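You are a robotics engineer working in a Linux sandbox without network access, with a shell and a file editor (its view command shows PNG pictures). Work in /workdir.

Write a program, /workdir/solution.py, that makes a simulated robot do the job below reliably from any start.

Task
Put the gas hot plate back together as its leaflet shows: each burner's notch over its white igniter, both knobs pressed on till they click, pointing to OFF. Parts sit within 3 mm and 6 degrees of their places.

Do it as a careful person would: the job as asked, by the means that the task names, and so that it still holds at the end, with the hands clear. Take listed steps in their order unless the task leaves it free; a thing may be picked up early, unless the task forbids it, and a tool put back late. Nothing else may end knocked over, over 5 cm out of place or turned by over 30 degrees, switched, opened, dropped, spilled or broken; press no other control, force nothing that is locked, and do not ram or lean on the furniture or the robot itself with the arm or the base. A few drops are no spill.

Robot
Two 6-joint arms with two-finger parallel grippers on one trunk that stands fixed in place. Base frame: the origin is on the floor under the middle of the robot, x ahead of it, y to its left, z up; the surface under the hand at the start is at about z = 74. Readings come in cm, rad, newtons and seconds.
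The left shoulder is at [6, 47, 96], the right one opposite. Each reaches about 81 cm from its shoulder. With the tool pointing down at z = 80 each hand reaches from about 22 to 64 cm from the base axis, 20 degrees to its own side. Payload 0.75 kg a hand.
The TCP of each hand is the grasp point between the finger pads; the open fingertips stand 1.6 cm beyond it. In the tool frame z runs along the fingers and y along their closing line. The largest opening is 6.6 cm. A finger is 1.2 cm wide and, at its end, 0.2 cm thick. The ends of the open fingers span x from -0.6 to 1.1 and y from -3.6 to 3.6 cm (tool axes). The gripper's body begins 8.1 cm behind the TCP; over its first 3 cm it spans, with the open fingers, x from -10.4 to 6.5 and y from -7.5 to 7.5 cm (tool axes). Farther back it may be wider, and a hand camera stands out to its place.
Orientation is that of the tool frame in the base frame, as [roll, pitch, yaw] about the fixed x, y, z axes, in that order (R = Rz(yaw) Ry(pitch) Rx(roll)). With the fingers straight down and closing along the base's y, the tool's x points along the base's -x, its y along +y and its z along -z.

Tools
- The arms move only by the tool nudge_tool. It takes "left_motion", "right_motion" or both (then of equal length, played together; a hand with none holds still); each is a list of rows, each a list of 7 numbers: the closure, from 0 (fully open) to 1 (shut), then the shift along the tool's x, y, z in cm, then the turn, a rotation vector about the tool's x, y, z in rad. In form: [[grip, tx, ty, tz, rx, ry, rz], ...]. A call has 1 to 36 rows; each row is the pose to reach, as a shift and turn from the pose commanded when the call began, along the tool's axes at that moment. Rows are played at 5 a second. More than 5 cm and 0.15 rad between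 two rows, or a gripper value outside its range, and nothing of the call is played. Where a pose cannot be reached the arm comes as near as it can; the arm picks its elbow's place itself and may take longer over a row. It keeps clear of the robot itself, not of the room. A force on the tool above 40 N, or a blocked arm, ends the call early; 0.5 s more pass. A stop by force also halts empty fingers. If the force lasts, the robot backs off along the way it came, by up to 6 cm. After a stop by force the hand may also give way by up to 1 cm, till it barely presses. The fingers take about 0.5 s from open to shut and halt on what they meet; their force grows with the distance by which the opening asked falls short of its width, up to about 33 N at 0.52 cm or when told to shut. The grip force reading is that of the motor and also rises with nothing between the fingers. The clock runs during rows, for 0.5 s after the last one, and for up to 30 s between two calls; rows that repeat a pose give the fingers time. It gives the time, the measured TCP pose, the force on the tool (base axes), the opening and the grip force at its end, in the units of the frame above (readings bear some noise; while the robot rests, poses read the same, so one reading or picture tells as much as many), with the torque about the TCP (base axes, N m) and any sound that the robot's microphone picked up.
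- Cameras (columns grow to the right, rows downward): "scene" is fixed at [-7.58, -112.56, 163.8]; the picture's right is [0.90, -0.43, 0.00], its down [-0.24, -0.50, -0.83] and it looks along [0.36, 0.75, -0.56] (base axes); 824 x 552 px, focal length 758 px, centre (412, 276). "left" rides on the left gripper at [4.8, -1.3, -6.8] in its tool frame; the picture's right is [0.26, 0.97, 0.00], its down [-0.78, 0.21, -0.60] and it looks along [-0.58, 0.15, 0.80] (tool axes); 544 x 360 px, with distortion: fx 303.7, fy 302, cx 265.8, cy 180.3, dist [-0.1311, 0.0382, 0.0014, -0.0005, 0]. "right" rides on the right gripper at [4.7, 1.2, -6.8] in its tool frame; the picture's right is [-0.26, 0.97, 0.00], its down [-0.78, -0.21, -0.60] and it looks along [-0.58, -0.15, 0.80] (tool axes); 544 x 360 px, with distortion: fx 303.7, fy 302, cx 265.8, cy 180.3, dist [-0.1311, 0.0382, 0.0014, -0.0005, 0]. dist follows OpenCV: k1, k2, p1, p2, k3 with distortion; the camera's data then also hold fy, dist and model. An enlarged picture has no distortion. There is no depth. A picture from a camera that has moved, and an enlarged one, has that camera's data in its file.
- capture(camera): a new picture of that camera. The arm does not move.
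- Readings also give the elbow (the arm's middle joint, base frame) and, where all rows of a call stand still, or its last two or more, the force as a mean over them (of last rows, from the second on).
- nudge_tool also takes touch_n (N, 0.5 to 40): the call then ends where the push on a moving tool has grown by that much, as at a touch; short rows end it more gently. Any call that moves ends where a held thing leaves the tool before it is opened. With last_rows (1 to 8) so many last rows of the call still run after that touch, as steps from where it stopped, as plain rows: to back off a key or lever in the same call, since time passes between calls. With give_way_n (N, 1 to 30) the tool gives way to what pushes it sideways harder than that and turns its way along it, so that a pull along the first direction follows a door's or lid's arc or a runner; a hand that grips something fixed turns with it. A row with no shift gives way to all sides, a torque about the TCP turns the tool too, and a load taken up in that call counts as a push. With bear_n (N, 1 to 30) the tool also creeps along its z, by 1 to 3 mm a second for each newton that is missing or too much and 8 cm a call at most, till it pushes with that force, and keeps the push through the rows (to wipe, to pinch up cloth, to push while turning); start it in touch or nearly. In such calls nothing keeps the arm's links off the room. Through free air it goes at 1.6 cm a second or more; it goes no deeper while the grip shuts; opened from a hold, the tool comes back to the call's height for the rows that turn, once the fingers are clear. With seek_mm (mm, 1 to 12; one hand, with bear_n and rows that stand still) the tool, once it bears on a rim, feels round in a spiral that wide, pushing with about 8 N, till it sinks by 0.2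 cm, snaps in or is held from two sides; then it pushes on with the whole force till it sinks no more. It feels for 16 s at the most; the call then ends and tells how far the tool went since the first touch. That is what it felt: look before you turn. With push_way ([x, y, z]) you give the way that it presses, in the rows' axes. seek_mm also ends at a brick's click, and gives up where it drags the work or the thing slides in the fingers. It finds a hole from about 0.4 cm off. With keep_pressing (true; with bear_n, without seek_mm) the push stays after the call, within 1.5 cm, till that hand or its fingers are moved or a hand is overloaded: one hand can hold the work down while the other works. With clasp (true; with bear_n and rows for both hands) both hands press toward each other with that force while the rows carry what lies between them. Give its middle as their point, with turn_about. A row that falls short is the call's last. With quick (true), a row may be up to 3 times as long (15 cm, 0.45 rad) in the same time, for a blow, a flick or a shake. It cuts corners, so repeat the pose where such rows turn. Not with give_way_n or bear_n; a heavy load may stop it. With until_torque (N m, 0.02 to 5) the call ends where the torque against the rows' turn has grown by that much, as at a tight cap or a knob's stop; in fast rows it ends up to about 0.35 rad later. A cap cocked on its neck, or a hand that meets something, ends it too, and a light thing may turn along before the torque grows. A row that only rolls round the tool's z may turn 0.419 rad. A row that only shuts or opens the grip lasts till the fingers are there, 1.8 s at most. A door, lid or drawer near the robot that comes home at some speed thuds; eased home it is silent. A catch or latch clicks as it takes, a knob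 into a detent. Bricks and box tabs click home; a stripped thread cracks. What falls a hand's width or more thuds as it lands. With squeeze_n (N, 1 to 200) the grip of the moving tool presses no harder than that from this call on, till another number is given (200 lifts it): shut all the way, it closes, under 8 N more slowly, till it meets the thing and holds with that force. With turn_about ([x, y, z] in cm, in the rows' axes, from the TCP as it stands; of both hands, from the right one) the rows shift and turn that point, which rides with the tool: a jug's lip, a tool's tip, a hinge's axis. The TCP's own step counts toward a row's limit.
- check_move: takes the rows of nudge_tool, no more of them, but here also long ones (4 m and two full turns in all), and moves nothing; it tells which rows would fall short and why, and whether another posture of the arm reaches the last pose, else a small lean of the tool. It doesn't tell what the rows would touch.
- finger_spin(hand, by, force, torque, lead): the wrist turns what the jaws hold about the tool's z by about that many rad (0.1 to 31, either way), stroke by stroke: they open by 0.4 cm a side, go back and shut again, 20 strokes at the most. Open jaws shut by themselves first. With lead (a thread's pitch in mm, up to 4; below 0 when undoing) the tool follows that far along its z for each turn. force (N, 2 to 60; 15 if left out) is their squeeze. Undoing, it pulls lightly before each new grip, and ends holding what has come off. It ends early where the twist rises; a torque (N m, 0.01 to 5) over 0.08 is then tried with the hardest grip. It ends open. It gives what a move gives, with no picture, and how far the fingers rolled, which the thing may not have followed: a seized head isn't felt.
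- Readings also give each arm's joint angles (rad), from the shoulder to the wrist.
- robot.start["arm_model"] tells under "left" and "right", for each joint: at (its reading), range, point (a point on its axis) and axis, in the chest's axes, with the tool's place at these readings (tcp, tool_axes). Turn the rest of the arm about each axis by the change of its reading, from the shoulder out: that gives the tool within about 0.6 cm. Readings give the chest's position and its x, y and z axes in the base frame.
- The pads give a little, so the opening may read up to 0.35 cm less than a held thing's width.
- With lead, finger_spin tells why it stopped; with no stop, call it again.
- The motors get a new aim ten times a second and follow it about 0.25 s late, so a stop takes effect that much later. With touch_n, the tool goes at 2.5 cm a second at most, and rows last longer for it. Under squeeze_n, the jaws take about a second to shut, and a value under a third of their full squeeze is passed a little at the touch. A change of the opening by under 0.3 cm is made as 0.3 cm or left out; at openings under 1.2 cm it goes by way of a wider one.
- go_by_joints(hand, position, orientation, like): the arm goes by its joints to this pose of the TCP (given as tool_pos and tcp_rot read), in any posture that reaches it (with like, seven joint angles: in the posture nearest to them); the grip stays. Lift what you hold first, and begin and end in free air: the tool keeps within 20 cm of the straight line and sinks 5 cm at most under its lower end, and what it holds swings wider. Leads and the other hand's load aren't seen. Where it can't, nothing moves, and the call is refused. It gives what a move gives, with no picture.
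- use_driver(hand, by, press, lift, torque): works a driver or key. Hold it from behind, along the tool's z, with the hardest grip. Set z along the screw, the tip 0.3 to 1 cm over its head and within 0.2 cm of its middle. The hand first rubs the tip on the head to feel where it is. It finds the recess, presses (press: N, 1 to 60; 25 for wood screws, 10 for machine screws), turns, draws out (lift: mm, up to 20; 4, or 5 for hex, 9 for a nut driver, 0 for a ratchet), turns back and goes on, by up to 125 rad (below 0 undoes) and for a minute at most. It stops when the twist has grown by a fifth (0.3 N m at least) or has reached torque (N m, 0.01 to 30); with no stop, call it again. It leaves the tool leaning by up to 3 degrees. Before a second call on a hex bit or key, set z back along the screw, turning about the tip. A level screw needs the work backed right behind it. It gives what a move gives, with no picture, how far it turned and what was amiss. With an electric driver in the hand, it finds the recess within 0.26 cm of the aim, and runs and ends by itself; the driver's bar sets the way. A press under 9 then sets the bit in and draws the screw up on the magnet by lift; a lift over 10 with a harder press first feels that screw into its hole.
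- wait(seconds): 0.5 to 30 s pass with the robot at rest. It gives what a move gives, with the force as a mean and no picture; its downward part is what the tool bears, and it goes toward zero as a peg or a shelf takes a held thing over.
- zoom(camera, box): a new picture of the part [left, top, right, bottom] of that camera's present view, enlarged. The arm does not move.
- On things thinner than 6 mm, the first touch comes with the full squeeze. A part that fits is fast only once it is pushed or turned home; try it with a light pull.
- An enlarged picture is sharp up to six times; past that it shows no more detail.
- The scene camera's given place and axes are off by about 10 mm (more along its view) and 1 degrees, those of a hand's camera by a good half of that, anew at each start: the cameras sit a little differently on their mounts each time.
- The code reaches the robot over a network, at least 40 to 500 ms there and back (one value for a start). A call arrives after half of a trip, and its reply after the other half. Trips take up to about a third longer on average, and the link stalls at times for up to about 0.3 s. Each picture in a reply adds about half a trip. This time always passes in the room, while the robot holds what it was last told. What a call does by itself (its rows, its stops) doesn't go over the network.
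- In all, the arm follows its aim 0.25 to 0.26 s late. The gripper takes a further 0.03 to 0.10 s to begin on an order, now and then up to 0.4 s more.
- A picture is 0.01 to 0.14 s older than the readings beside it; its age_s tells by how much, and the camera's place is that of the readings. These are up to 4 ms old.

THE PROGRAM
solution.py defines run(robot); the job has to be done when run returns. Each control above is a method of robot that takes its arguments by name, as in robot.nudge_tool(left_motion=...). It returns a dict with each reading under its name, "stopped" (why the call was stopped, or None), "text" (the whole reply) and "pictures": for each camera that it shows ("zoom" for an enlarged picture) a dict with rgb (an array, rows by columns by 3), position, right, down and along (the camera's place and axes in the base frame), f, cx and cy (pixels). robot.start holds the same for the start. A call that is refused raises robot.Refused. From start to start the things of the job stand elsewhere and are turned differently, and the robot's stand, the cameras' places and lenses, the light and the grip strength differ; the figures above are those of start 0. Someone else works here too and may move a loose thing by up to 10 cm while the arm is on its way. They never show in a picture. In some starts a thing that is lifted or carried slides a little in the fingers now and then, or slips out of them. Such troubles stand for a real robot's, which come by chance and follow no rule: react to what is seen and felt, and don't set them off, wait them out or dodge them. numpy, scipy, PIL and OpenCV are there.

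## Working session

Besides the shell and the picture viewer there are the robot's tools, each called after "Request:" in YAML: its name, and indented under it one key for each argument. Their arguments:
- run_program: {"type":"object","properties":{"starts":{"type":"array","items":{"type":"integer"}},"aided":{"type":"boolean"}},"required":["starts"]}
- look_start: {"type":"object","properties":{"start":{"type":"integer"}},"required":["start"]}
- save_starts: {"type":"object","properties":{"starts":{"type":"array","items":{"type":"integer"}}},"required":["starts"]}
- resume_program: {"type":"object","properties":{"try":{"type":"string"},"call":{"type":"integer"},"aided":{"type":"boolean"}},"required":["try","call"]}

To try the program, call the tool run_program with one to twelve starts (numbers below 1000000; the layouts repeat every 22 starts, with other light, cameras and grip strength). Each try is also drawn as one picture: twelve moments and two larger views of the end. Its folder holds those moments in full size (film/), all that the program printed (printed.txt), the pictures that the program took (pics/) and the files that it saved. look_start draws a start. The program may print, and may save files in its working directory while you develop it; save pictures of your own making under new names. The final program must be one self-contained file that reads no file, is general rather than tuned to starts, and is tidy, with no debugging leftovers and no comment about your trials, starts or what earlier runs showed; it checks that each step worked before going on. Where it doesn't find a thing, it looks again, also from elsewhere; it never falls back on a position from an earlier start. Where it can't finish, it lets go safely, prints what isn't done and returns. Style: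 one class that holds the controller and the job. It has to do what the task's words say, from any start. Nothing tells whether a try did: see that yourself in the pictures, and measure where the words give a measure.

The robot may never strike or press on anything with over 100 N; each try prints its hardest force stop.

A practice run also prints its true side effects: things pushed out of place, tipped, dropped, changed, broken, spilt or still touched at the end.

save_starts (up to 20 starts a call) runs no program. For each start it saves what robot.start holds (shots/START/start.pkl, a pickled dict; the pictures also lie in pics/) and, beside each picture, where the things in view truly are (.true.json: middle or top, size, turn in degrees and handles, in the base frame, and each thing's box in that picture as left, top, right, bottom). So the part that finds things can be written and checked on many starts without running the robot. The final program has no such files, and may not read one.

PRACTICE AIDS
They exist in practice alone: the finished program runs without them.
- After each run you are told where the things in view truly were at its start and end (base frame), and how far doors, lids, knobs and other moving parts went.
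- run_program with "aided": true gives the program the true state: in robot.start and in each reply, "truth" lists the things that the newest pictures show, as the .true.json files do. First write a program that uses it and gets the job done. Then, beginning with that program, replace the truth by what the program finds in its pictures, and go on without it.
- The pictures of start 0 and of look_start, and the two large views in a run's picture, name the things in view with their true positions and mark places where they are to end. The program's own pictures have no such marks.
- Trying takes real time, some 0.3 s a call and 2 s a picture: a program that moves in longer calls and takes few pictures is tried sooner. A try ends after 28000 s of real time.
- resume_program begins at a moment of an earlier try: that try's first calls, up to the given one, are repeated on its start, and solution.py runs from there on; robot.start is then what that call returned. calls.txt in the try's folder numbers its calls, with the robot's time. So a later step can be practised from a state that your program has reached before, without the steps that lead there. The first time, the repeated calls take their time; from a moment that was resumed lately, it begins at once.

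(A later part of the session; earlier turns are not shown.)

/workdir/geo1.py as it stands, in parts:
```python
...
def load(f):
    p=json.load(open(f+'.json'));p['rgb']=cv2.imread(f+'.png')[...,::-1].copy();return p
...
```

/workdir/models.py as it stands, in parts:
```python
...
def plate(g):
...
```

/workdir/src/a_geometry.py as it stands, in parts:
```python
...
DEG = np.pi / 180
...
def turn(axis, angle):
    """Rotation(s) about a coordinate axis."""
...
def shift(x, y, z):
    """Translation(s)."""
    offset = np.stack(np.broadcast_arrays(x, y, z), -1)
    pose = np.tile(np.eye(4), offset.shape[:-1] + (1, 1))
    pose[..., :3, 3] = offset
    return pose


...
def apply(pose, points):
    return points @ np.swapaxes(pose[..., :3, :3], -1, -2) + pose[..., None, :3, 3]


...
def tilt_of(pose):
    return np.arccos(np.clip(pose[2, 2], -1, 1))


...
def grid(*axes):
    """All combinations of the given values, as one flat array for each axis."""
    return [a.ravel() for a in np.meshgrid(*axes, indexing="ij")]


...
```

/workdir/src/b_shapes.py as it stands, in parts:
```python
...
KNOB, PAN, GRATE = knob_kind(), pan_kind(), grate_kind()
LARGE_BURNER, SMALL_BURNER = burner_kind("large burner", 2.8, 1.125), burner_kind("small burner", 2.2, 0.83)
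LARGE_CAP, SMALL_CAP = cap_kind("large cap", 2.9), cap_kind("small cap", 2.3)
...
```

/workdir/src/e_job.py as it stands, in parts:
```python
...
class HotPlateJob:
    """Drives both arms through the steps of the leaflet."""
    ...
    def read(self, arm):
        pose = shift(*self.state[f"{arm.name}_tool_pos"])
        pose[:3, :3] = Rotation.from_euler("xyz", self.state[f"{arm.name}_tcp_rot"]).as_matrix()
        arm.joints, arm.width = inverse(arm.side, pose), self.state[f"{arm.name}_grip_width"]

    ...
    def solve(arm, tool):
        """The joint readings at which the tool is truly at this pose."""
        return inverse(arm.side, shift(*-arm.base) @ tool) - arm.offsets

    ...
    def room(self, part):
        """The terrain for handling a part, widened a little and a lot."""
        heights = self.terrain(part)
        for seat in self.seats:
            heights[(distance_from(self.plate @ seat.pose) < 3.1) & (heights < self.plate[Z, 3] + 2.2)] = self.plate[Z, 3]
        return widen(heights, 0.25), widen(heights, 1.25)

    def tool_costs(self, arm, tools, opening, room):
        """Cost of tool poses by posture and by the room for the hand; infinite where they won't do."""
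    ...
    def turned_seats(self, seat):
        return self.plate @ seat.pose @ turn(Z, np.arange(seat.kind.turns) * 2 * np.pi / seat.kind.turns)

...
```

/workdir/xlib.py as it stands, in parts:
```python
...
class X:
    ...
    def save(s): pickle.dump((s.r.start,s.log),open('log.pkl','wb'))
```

```bash
cd /workdir && sed -n 175,299p runs/024_start18/log.txt | grep  "settle\|STOP\|plan\|held" | sed 's/stopped in row.*measured//' | awk '{$1=$1};1' | cut -c1-130 | head -70
```

```text
plan cost 2.9 left lean 31 None [np.float64(2.9), np.float64(inf)]
settle 0 miss 0.24 h 0.29 err [0.17 0.37 0.06 0.05 0.08 0.03]
settle 1 miss 0.11 h 0.02 err [-0.12 -0.01 0.06 0.19 -0.27 0.06]
held width 5.55 [-0.129 0.001 -0.091 -0.001 0.004 0.005]
held width 5.55 [-0.128 0.01 -0.1 0.001 0.189 -0.016]
held width 5.54 [-0.126 0.002 -0.177 0. 0.181 -0.011]
settle 0 miss 1.60 h -0.70 err [ 0.02 2.68 -6.39 0.07 2.88 -0.07]
held width 5.54 [-0.14 0.003 -0.136 -0.005 0.003 0.016]
settle 1 miss 1.51 h -0.38 err [-0.01 3.32 -7.24 0.09 3.69 0.37]
STOP one [0.68 1.13 0.48 0.06 1.06 2.94] [-24.3, 20.2, -1.7] line_up settle_over
STOP one [0.68 1.1 0.51 0.07 1.03 2.93] [-26.0, 22.6, -1.4] line_up settle_over
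STOP one [0.68 1.09 0.55 0.07 1. 2.94] [-26.2, 21.1, -2.1] line_up settle_over
STOP one [0.68 1.07 0.55 0.07 0.98 2.94] [11.1, -8.3, 2.3] line_up settle_over
STOP one [0.68 1.06 0.57 0.07 0.98 2.94] [-26.0, 21.8, -2.4] line_up settle_over
STOP one [0.68 1.05 0.58 0.07 0.97 2.93] [-6.6, 5.1, -0.9] line_up settle_over
held width 5.53 [-0.082 0.004 -0.272 -0.011 0.016 0.041]
settle 8 miss 1.43 h 1.82 err [-0.11 -2.19 7.04 0. -3.07 -0.2 ]
held width 5.53 [-0.074 0.003 -0.319 -0.005 0.181 0.006]
settle 9 miss 1.11 h 1.18 err [ 0.02 -1.18 4.28 -0.19 -2.09 -0.05]
STOP one [0.69 0.99 0.66 0.09 0.93 2.94] [-24.7, 21.6, -3.9] fly travel
STOP one [0.69 0.97 0.67 0.1 0.92 2.91] [-21.9, 19.6, -4.2] fly travel
settle 0 miss 0.19 h 0.10 err [ 0.06 -0.21 0.6 -0.09 -0.38 0.22]
plan cost 2.6 left lean 31 None [np.float64(2.6), np.float64(inf)]
settle 0 miss 0.18 h 0.35 err [-0.07 0.22 0.29 -0.03 -0.29 0.15]
settle 1 miss 0.13 h 0.05 err [ 0.15 0.02 0.11 0.15 -0.3 0.14]
held width 5.54 [ 0.089 0.01 0.069 0. 0.004 -0.002]
held width 5.54 [ 0.084 0.021 0.064 0.002 0.197 -0.019]
held width 5.54 [ 0.102 0.013 0.051 0.005 0.188 -0.042]
settle 0 miss 1.65 h -0.61 err [-0.08 2.9 -6.57 0.32 3.01 0.14]
held width 5.54 [ 0.097 0.013 0.056 0.004 0.19 -0.038]
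settle 1 miss 1.36 h -0.69 err [ 0.02 3.26 -7.43 -0.24 3.59 0.43]
held width 5.54 [ 0.107 0.012 0.052 0.004 0.187 -0.042]
settle 2 miss 1.43 h -0.27 err [-0.05 4.38 -9. -0.14 4.37 0.24]
held width 5.53 [ 0.105 0.013 0.046 0.004 0.188 -0.039]
settle 3 miss 1.41 h -0.23 err [ 0.09 6.37 -12.92 -0.47 6.53 0.68]
STOP one [0.68 1.06 0.51 0.06 1.21 2.82] [-28.2, 23.0, -4.1] line_up settle_over
STOP one [0.68 1.08 0.47 0.06 1.23 2.83] [-19.4, 15.8, -4.1] line_up settle_over
STOP one [0.68 1. 0.51 0.05 1.2 2.83] [-2.6, 2.4, -0.1] line_up settle_over
STOP one [0.67 1.01 0.5 0.05 1.21 2.83] [0.5, -1.5, 0.4] line_up settle_over
STOP one [0.67 0.98 0.56 0.05 1.19 2.83] [-27.4, 21.8, -5.5] line_up settle_over
held width 5.54 [ 0.127 0.012 0.051 0.003 0.19 -0.033]
settle 9 miss 1.35 h 0.95 err [ 0.07 8.73 -15.61 -0.17 8.11 0.72]
STOP one [0.67 1.05 0.5 0.09 1.21 2.74] [-26.4, 21.4, -3.9] fly travel
STOP one [0.67 1.02 0.5 0.1 1.21 2.72] [-19.5, 15.9, -4.1] fly travel
STOP one [0.66 1. 0.5 0.1 1.21 2.7 ] [-25.7, 21.4, -4.1] fly travel
STOP one [0.66 1. 0.5 0.11 1.22 2.66] [-20.1, 16.0, -5.9] fly travel
STOP one [0.65 0.95 0.54 0.12 1.2 2.63] [-23.9, 19.2, -6.8] fly travel
STOP one [0.65 0.92 0.56 0.13 1.19 2.6 ] [-24.8, 19.4, -7.3] fly travel
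plan cost 3.3 left lean 37 None [np.float64(3.3), np.float64(inf)]
settle 0 miss 0.04 h 0.19 err [ 0.01 0.08 0.3 0.31 -0.27 -0.04]
held width 5.66 [ 0.481 -0.01 0.108 0.001 0. -0.176]
held width 5.66 [ 0.483 0.006 0.108 0. -0.004 -0.187]
held width 5.66 [ 0.478 0.004 0.108 0. -0.004 -0.188]
settle 0 miss 0.06 h -0.16 err [-0.06 -0.17 0.15 0.29 -0.23 -0.03]
```

```bash
cd /workdir && cat > harness.py <<'EOF'
import glob,json,pickle,time,sys
exec(''.join(open(f).read() for f in sorted(glob.glob('/workdir/src/[a-e]_*.py'))))
np.set_printoptions(precision=2,suppress=True,linewidth=170)
NAMES={"burner knob": (KNOB, 90), "drip pan": (PAN, 0), "large burner": (LARGE_BURNER, -90), "small burner": (SMALL_BURNER, -90), "large burner cap": (LARGE_CAP, 0), "small burner cap": (SMALL_CAP, 0), "burner grate": (GRATE, 0)}
def truth_of(s):
    T={}
    for f in glob.glob(f'shots/{s}/pics/*.true.json'):
        for t in json.load(open(f))['things']: T[(t['name'],tuple(t['centre']))]=t
    return list(T.values())
def true_pose(t):
    kind,d=NAMES[t['name']]
    tilt = t["tilt"] * DEG * (1 if kind is GRATE else -1)
    return kind, shift(*t["centre"]) @ turn(Y, tilt) @ turn(Z, (t["yaw"] + d) * DEG) @ shift(0, 0, -kind.height / 2)
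def make(s):
    job=HotPlateJob(Record(start=pickle.load(open(f'shots/{s}/start.pkl','rb'))))
    for t in truth_of(s):
        if t['name']=='gas hot plate':
            job.plate=job.first_plate=shift(t['centre'][0],t['centre'][1],80.8)@turn(Z,(t['yaw']+90)*DEG)
        elif t['name'] in NAMES:
            kind,pose=true_pose(t)
            job.parts.append(Record(kind=kind,pose=pose,clicked=False)); job.board.append(pose[:2,3])
    job.board += list(apply(job.plate, np.c_[tuple(grid([-9, 9], [-17, 17], [0]))])[:, :2])
    return job
EOF
cat > p1.py <<'EOF'
exec(open('harness.py').read())
log=lambda *a:None
for s in map(int,sys.argv[1:]):
    job=make(s); out=[]
    for seat in job.seats:
        free=[p for p in job.parts if p.kind is seat.kind and all(o.part is not p for o in job.seats)]
        seat.part=part=min(free,key=lambda p:norm((p.pose-job.plate@seat.pose)[:3,3]))
        g=part.kind.grasps; room=job.room(part)
        best=(np.inf,)
        for arm in job.arms:
            c=job.tool_costs(arm,job.turned_seats(seat)[:,None]@g.hands,g.opening,room)+g.costs
            i,j=np.unravel_index(c.argmin(),c.shape)
            if c.min()<best[0]: best=(c.min(),arm.name[0],np.arcsin(g.hands[j][2,0])/DEG,job.solve(arm,job.turned_seats(seat)[i]@g.hands[j])[2],np.isfinite(c).any(0).sum())
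        out.append('inf' if len(best)==1 else f"{best[0]:.1f}{best[1]} L{best[2]:.0f} e{best[3]:.2f} n{best[4]}")
        part.pose=job.plate@seat.pose
    print(s,job.plate[:2,3].round(),' | '.join(out[k] for k in (0,2,4,5,6,7,8)))
EOF
python p1.py 0 1 3 6 7 10 13 14 16 17 18 20 21
```

```text
0 [56. -5.] 0.7l L22 e1.08 n22 | 0.7l L18 e1.04 n1656 | 1.8l L34 e0.95 n86 | 0.8r L25 e1.12 n270 | 2.4l L34 e0.95 n576 | 1.5r L25 e1.12 n1224 | 1.5l L25 e1.02 n624
1 [ 62. -11.] 2.6r L40 e0.85 n7 | 3.1r L41 e0.87 n288 | inf | 1.0r L28 e1.07 n196 | inf | 1.8r L28 e1.07 n936 | 3.8r L46 e0.85 n88
3 [61. -1.] 0.7l L22 e1.09 n20 | 1.0l L24 e1.01 n1656 | 2.2l L37 e0.91 n68 | 1.9r L37 e0.99 n79 | 2.9l L37 e0.91 n504 | 2.6r L37 e0.99 n576 | 1.7l L31 e1.04 n452
6 [63. -4.] 1.3l L31 e0.99 n12 | 2.2l L36 e0.92 n576 | 4.0l L46 e0.81 n12 | 2.0r L37 e0.98 n83 | 4.4l L46 e0.83 n192 | 2.6r L37 e0.98 n576 | 2.7l L40 e0.94 n156
7 [53. -2.] 1.5r L34 e1.00 n10 | 0.1r L10 e1.39 n1656 | 0.3r L16 e1.32 n838 | 0.4l L19 e1.20 n496 | 1.0r L16 e1.31 n1656 | 1.2l L19 e1.20 n1656 | 0.7r L13 e1.40 n1088
10 [57.  3.] 0.2l L13 e1.31 n34 | 0.3l L13 e1.26 n1656 | 0.9l L25 e1.04 n226 | 1.6r L34 e1.01 n95 | 1.7l L28 e1.11 n1080 | 2.3r L34 e1.02 n648 | 1.0l L19 e1.20 n1088
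13 [ 58. -12.] 1.0r L28 e1.05 n17 | 1.3r L27 e0.99 n1656 | 2.6r L40 e0.89 n50 | 0.6r L22 e1.19 n397 | 3.2r L40 e0.90 n432 | 1.3r L22 e1.18 n1440 | 2.0r L34 e1.02 n364
14 [ 58. -14.] 0.9r L25 e1.05 n19 | 1.0r L24 e1.03 n1656 | 2.2r L37 e0.93 n65 | 0.4r L19 e1.22 n536 | 2.8r L37 e0.93 n504 | 1.2r L19 e1.22 n1656 | 1.7r L31 e1.04 n500
16 [56. -4.] 0.6l L22 e1.11 n23 | 0.7l L18 e1.06 n1656 | 1.7l L34 e0.97 n92 | 0.8r L25 e1.11 n255 | 2.4l L34 e0.97 n576 | 1.5r L25 e1.11 n1152 | 1.4l L25 e1.04 n648
17 [56.  9.] 0.2l L7 e1.45 n39 | 0.2l L10 e1.39 n1656 | 0.5l L19 e1.13 n421 | 2.5r L40 e0.92 n44 | 1.3l L22 e1.20 n1512 | 3.1r L40 e0.93 n432 | 0.8l L13 e1.27 n1088
18 [56. -7.] 0.9l L25 e1.04 n18 | 1.0l L24 e1.02 n1656 | 2.2l L37 e0.92 n66 | 0.6r L22 e1.18 n374 | 2.8l L37 e0.93 n504 | 1.3r L22 e1.18 n1440 | 1.7l L31 e1.03 n488
20 [ 57. -11.] 1.2r L28 e0.98 n15 | 1.3r L27 e0.98 n1656 | 2.6r L40 e0.91 n48 | 0.5r L19 e1.18 n458 | 3.2r L40 e0.92 n432 | 1.2r L19 e1.17 n1584 | 2.0r L34 e1.00 n380
21 [58.  6.] 0.2l L13 e1.38 n35 | 0.3l L13 e1.28 n1656 | 0.9l L25 e1.06 n244 | 2.2r L37 e0.92 n58 | 1.6l L25 e1.06 n1080 | 2.8r L37 e0.93 n504 | 1.0l L19 e1.21 n1088
```

```bash
cd /workdir && ls shots/7/pics; sed -n 95,100p runs/024_start7/log.txt
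```

```text
000_left.json
000_left.png
000_left.true.json
000_right.json
000_right.png
000_right.true.json
000_scene.json
000_scene.png
000_scene.true.json
== knob -9.5 902.7
      [fit20] knob 0.87 141 n1 [28.08 10.02 74.65] tilt 31.8 yaw 112.0
      [fit21] knob 0.87 142 n1 [28.08 10.02 74.65] tilt 31.9 yaw 111.9
      seat error [34.6  -1.25 -6.41] tilt 31.9 yaw -66.5
   plan cost inf left lean -20 None [np.float64(inf), np.float64(inf)]
   TROUBLE the knob cannot be brought to its place
```

View /workdir/start0/pics/000_scene.png

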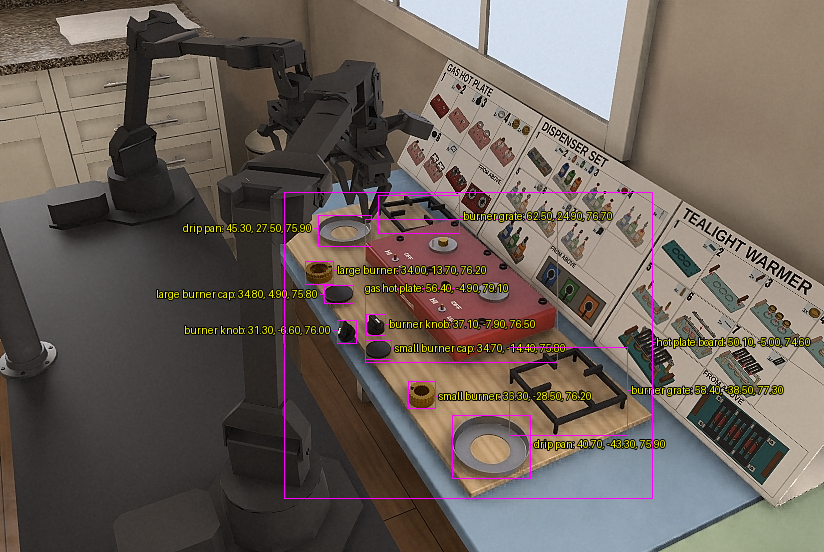

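```bash
cd /workdir && cat > p2.py <<'EOF'
exec(open('harness.py').read())
c=json.load(open('start0/pics/000_scene.json'))
print({k:c[k] for k in c if k!='rgb'})
P=np.array(c['position']);R=np.array([c['right'],c['down'],c['along']]).T
def bp(u,v,z):
    d=R@[(u-c['cx'])/c['f'],(v-c['cy'])/c['f'],1];return P+d*(z-P[2])/d[2]
for z in (83.3,): 
  for p in [(392,552),(300,350),(215,160),(340,440),(150,200),(270,530)]: print(p,bp(*p,z))
for p in [(505,552),(283,250),(400,410)]: print(p,bp(*p,74))
job=make(7)
part=[p for p in job.parts if p.kind is KNOB and tilt_of(p.pose)>.1][0]
print(part.pose)
EOF
python p2.py; python - <<'EOF'
from PIL import Image
im=Image.open('/workdir/shots/7/pics/000_scene.png').crop((100,120,520,552)).resize((840,864),Image.LANCZOS)
import numpy as np
a=(255*(np.array(im)[...,:3]/255.)**0.6).astype('uint8');Image.fromarray(a).save('/workdir/v/a.png')
EOF
```

```text
{'position': [-7.58, -112.56, 163.8], 'right': [0.9006, -0.4347, 0.0], 'down': [-0.2431, -0.5037, -0.829], 'along': [0.3603, 0.7466, -0.5593], 'f': 758.3, 'cx': 412.0, 'cy': 276.0, 'age_s': 0.021}
(392, 552) [ 15.61 -58.83  83.3 ]
(300, 350) [ 18.02 -16.79  83.3 ]
(215, 160) [22.86 61.77 83.3 ]
(340, 440) [ 16.64 -38.56  83.3 ]
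(150, 200) [ 4.84 47.57 83.3 ]
(270, 530) [  3.02 -49.15  83.3 ]
(505, 552) [ 32.29 -59.38  74.  ]
(283, 250) [28.86 29.16 74.  ]
(400, 410) [ 30.98 -28.02  74.  ]
[[-0.36 -0.77 -0.53 27.82]
 [ 0.91 -0.42  0.    9.6 ]
 [-0.22 -0.48  0.85 74.86]
 [ 0.    0.    0.    1.  ]]
```

View /workdir/v/a.png

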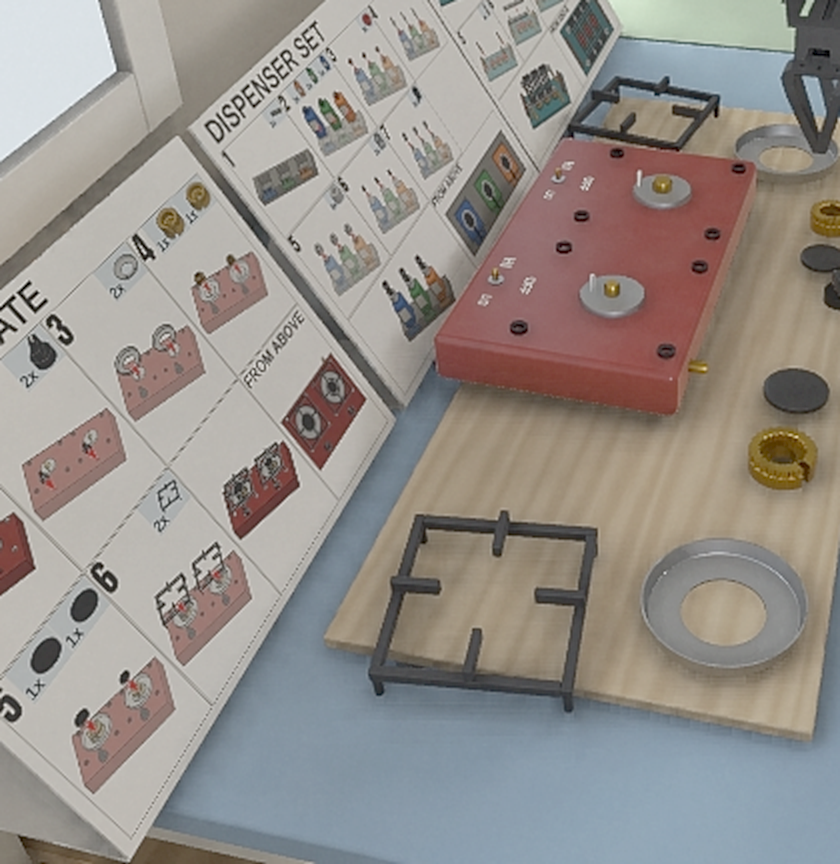

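```bash
cd /workdir && python - <<'EOF'
exec(open('harness.py').read())
c=json.load(open('shots/0/pics/000_scene.json'))
P=np.array(c['position']);R=np.array([c['right'],c['down'],c['along']]).T
im=cv2.imread('shots/0/pics/000_scene.png'); im=(255*(im/255.)**0.5).astype('uint8')
def pr(p):
    q=(np.array(p)-P)@R; return (int(q[0]/q[2]*c['f']+c['cx']),int(q[1]/q[2]*c['f']+c['cy']))
for x,col in ((14,(0,255,0)),(16,(0,0,255)),(20,(255,0,0))):
    for y in range(-60,70,10): cv2.circle(im,pr([x,y,83.3]),1,col,-1)
for y in (-47,47): cv2.circle(im,pr([6,y,83.3]),3,(0,255,255),-1); cv2.circle(im,pr([6,y,96]),3,(0,255,255),-1)
cv2.imwrite('v/a.png',cv2.resize(im[100:,:520],None,fx=1.6,fy=1.6,interpolation=cv2.INTER_CUBIC))
EOF
```

```text
(no output)
```

View /workdir/v/a.png

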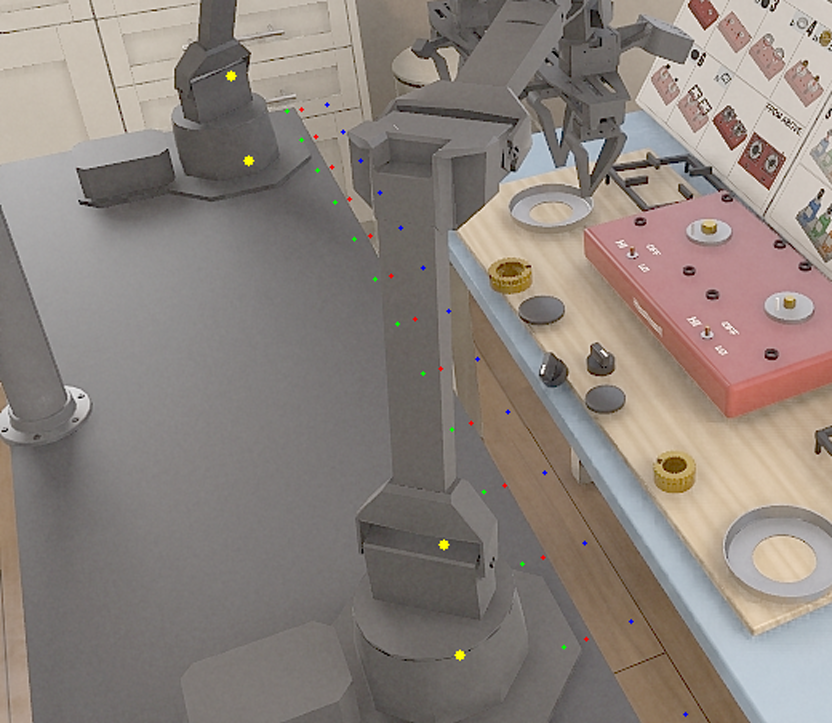

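```bash
cd /workdir && sed -n 192,245p runs/024_start1/log.txt | grep -v "settle\|lower" | awk '{$1=$1};1' | cut -c1-100; grep calibrated -A2 runs/024_start1/log.txt; grep -il "FOLLOWED\|PlateMoved" runs/*/log.txt
```

```text
== large burner 9.5 1131.9
[fit49] large burner 0.98 395 n1 [38.45 7.83 75.04] tilt 25.1 yaw 153.5
[fit50] large burner 0.98 396 n1 [38.46 7.83 75.04] tilt 25.2 yaw 153.4
seat error [25.94 -8.57 -6.47] tilt 25.2 yaw -25.9
plan cost 10.6 right lean 25 [ 45. -45.] [np.float64(inf), np.float64(inf)]
[fit51] large burner 0.99 196 n1 [38.42 7.84 75.03] tilt 25.2 yaw 153.8
[fit52] large burner 0.99 195 n1 [38.42 7.87 75.03] tilt 25.2 yaw 153.9
at grasp [-0.085 -0.483 0.031 0.011 -0.009 0.001]
width 5.4
[fit53] large burner 0.94 162 n1 [38.08 7.77 77.48] tilt 24.5 yaw 154.1
held width 5.4 [ 0.084 0.019 0.057 0.002 0.013 -0.002]
[fit54] large burner 0.90 363 n1 [ 44.92 -44.94 75.1 ] tilt 1.4 yaw -123.5
[fit55] large burner 0.91 368 n1 [ 44.93 -44.97 75.11] tilt 0.0 yaw -123.4
seat error [18.88 44.16 -6.41] tilt 0.0 yaw 57.3
plan cost 9.7 right lean 19 [ 45. -45.] [np.float64(inf), np.float64(inf)]
[fit56] large burner 0.97 192 n1 [ 44.88 -44.97 75.12] tilt 0.0 yaw -123.0
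[fit57] large burner 0.99 197 n1 [ 44.87 -44.99 75.12] tilt 0.0 yaw -122.9
at grasp [-0.076 0.068 -0.03 -0.004 -0.004 -0.005]
width 5.51
[fit58] large burner 0.85 148 n1 [ 45.08 -45.11 78.34] tilt 0.5 yaw -122.6
held width 5.51 [ 0.085 -0.008 -0.024 -0. 0.002 -0.003]
[fit59] large burner 0.91 365 n1 [ 45.06 -45.02 75.12] tilt 1.3 yaw -121.0
[fit60] large burner 0.92 373 n1 [ 45.07 -45.05 75.13] tilt 0.0 yaw -120.7
seat error [18.74 44.23 -6.38] tilt 0.0 yaw 59.9
plan cost 9.7 right lean 19 [ 45. -45.] [np.float64(inf), np.float64(inf)]
[fit61] large burner 0.98 196 n1 [ 45.02 -45.06 75.14] tilt 0.0 yaw -120.4
[fit62] large burner 0.86 171 n1 [ 45.06 -45.08 75.17] tilt 0.0 yaw -120.2
at grasp [ 0.003 0.033 0.017 -0.002 -0. 0.001]
width 5.51
[fit63] large burner 0.83 145 n1 [ 45.22 -45.04 78.39] tilt 0.5 yaw -120.3
held width 5.51 [ 0.054 -0.01 -0.022 -0.001 -0. -0.003]
[fit64] large burner 0.94 378 n1 [ 44.85 -45.06 75.15] tilt 1.0 yaw -120.5
[fit65] large burner 0.94 379 n1 [ 44.87 -45.07 75.16] tilt 0.0 yaw -120.2
seat error [18.93 44.26 -6.36] tilt 0.0 yaw 60.4
plan cost 9.7 right lean 19 [ 45. -45.] [np.float64(inf), np.float64(inf)]
[fit66] large burner 1.00 199 n1 [ 44.79 -45.09 75.16] tilt 0.0 yaw -120.1
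[fit67] large burner 0.99 196 n1 [ 44.8 -45.1 75.17] tilt 0.0 yaw -120.1
calibrated [ 61.39 -10.5   80.91] -0.64 rms [0.6  0.53 0.78 0.67 0.97 0.34] 18
   [-0.8  -0.25  0.73  1.16 -0.06 -1.35] [ 0.02 -0.07  0.11]
   [ 1.16  0.15 -0.23 -2.24 -1.04  1.85] [-0.02  0.07 -0.11]
runs/024_start0/log.txt
```

```bash
cd /workdir && cat e6.py; python e6.py 3 runs/024_start0/fit044.pkl runs/024_start0/fit047.pkl runs/024_start0/fit049.pkl
```

```text
from lib import *
import sys
ims=[]
for f in sys.argv[2:]:
    d=load_fit(f); v=d.views[-1]; pose=d.found.pose
    e=outline(d.kind.shape,pose,v,d.near)
    px,ac,_=edge_pixels(v.lens,inv(v.pose)@pose,e)
    sc=v.lens.focal[0]/np.median(apply(inv(v.pose)@pose,e.points)[:,2])
    off,st=find_edges(v.image,px,ac,e.mix,np.clip(.08*sc,2,40))
    ok=(np.abs(off)<max(.9,.045*sc))&(st>3)
    c=px.mean(0); r=max(np.abs(px-c).max()+12,40); S=480/(2*r)
    M=np.float32([[S,0,240-S*c[0]],[0,S,240-S*c[1]]])
    im=cv2.warpAffine((255*(v.image[...,::-1]/255.)**0.7).astype(np.uint8),M,(480,480),flags=cv2.INTER_CUBIC)
    for p,o in zip((px-c)*S+240,ok): cv2.circle(im,tuple(np.round(p*16).astype(int)),20,(0,255,0) if o else (0,0,255),-1,cv2.LINE_AA,4)
    cv2.putText(im,f[-7:-4]+' %.2f'%ok.mean(),(4,18),0,.6,(255,255,0),2); ims.append(im)
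n=int(sys.argv[1])
while len(ims)%n: ims.append(0*ims[0])
cv2.imwrite('v/a.png',np.vstack([np.hstack(ims[i:i+n]) for i in range(0,len(ims),n)]))
```

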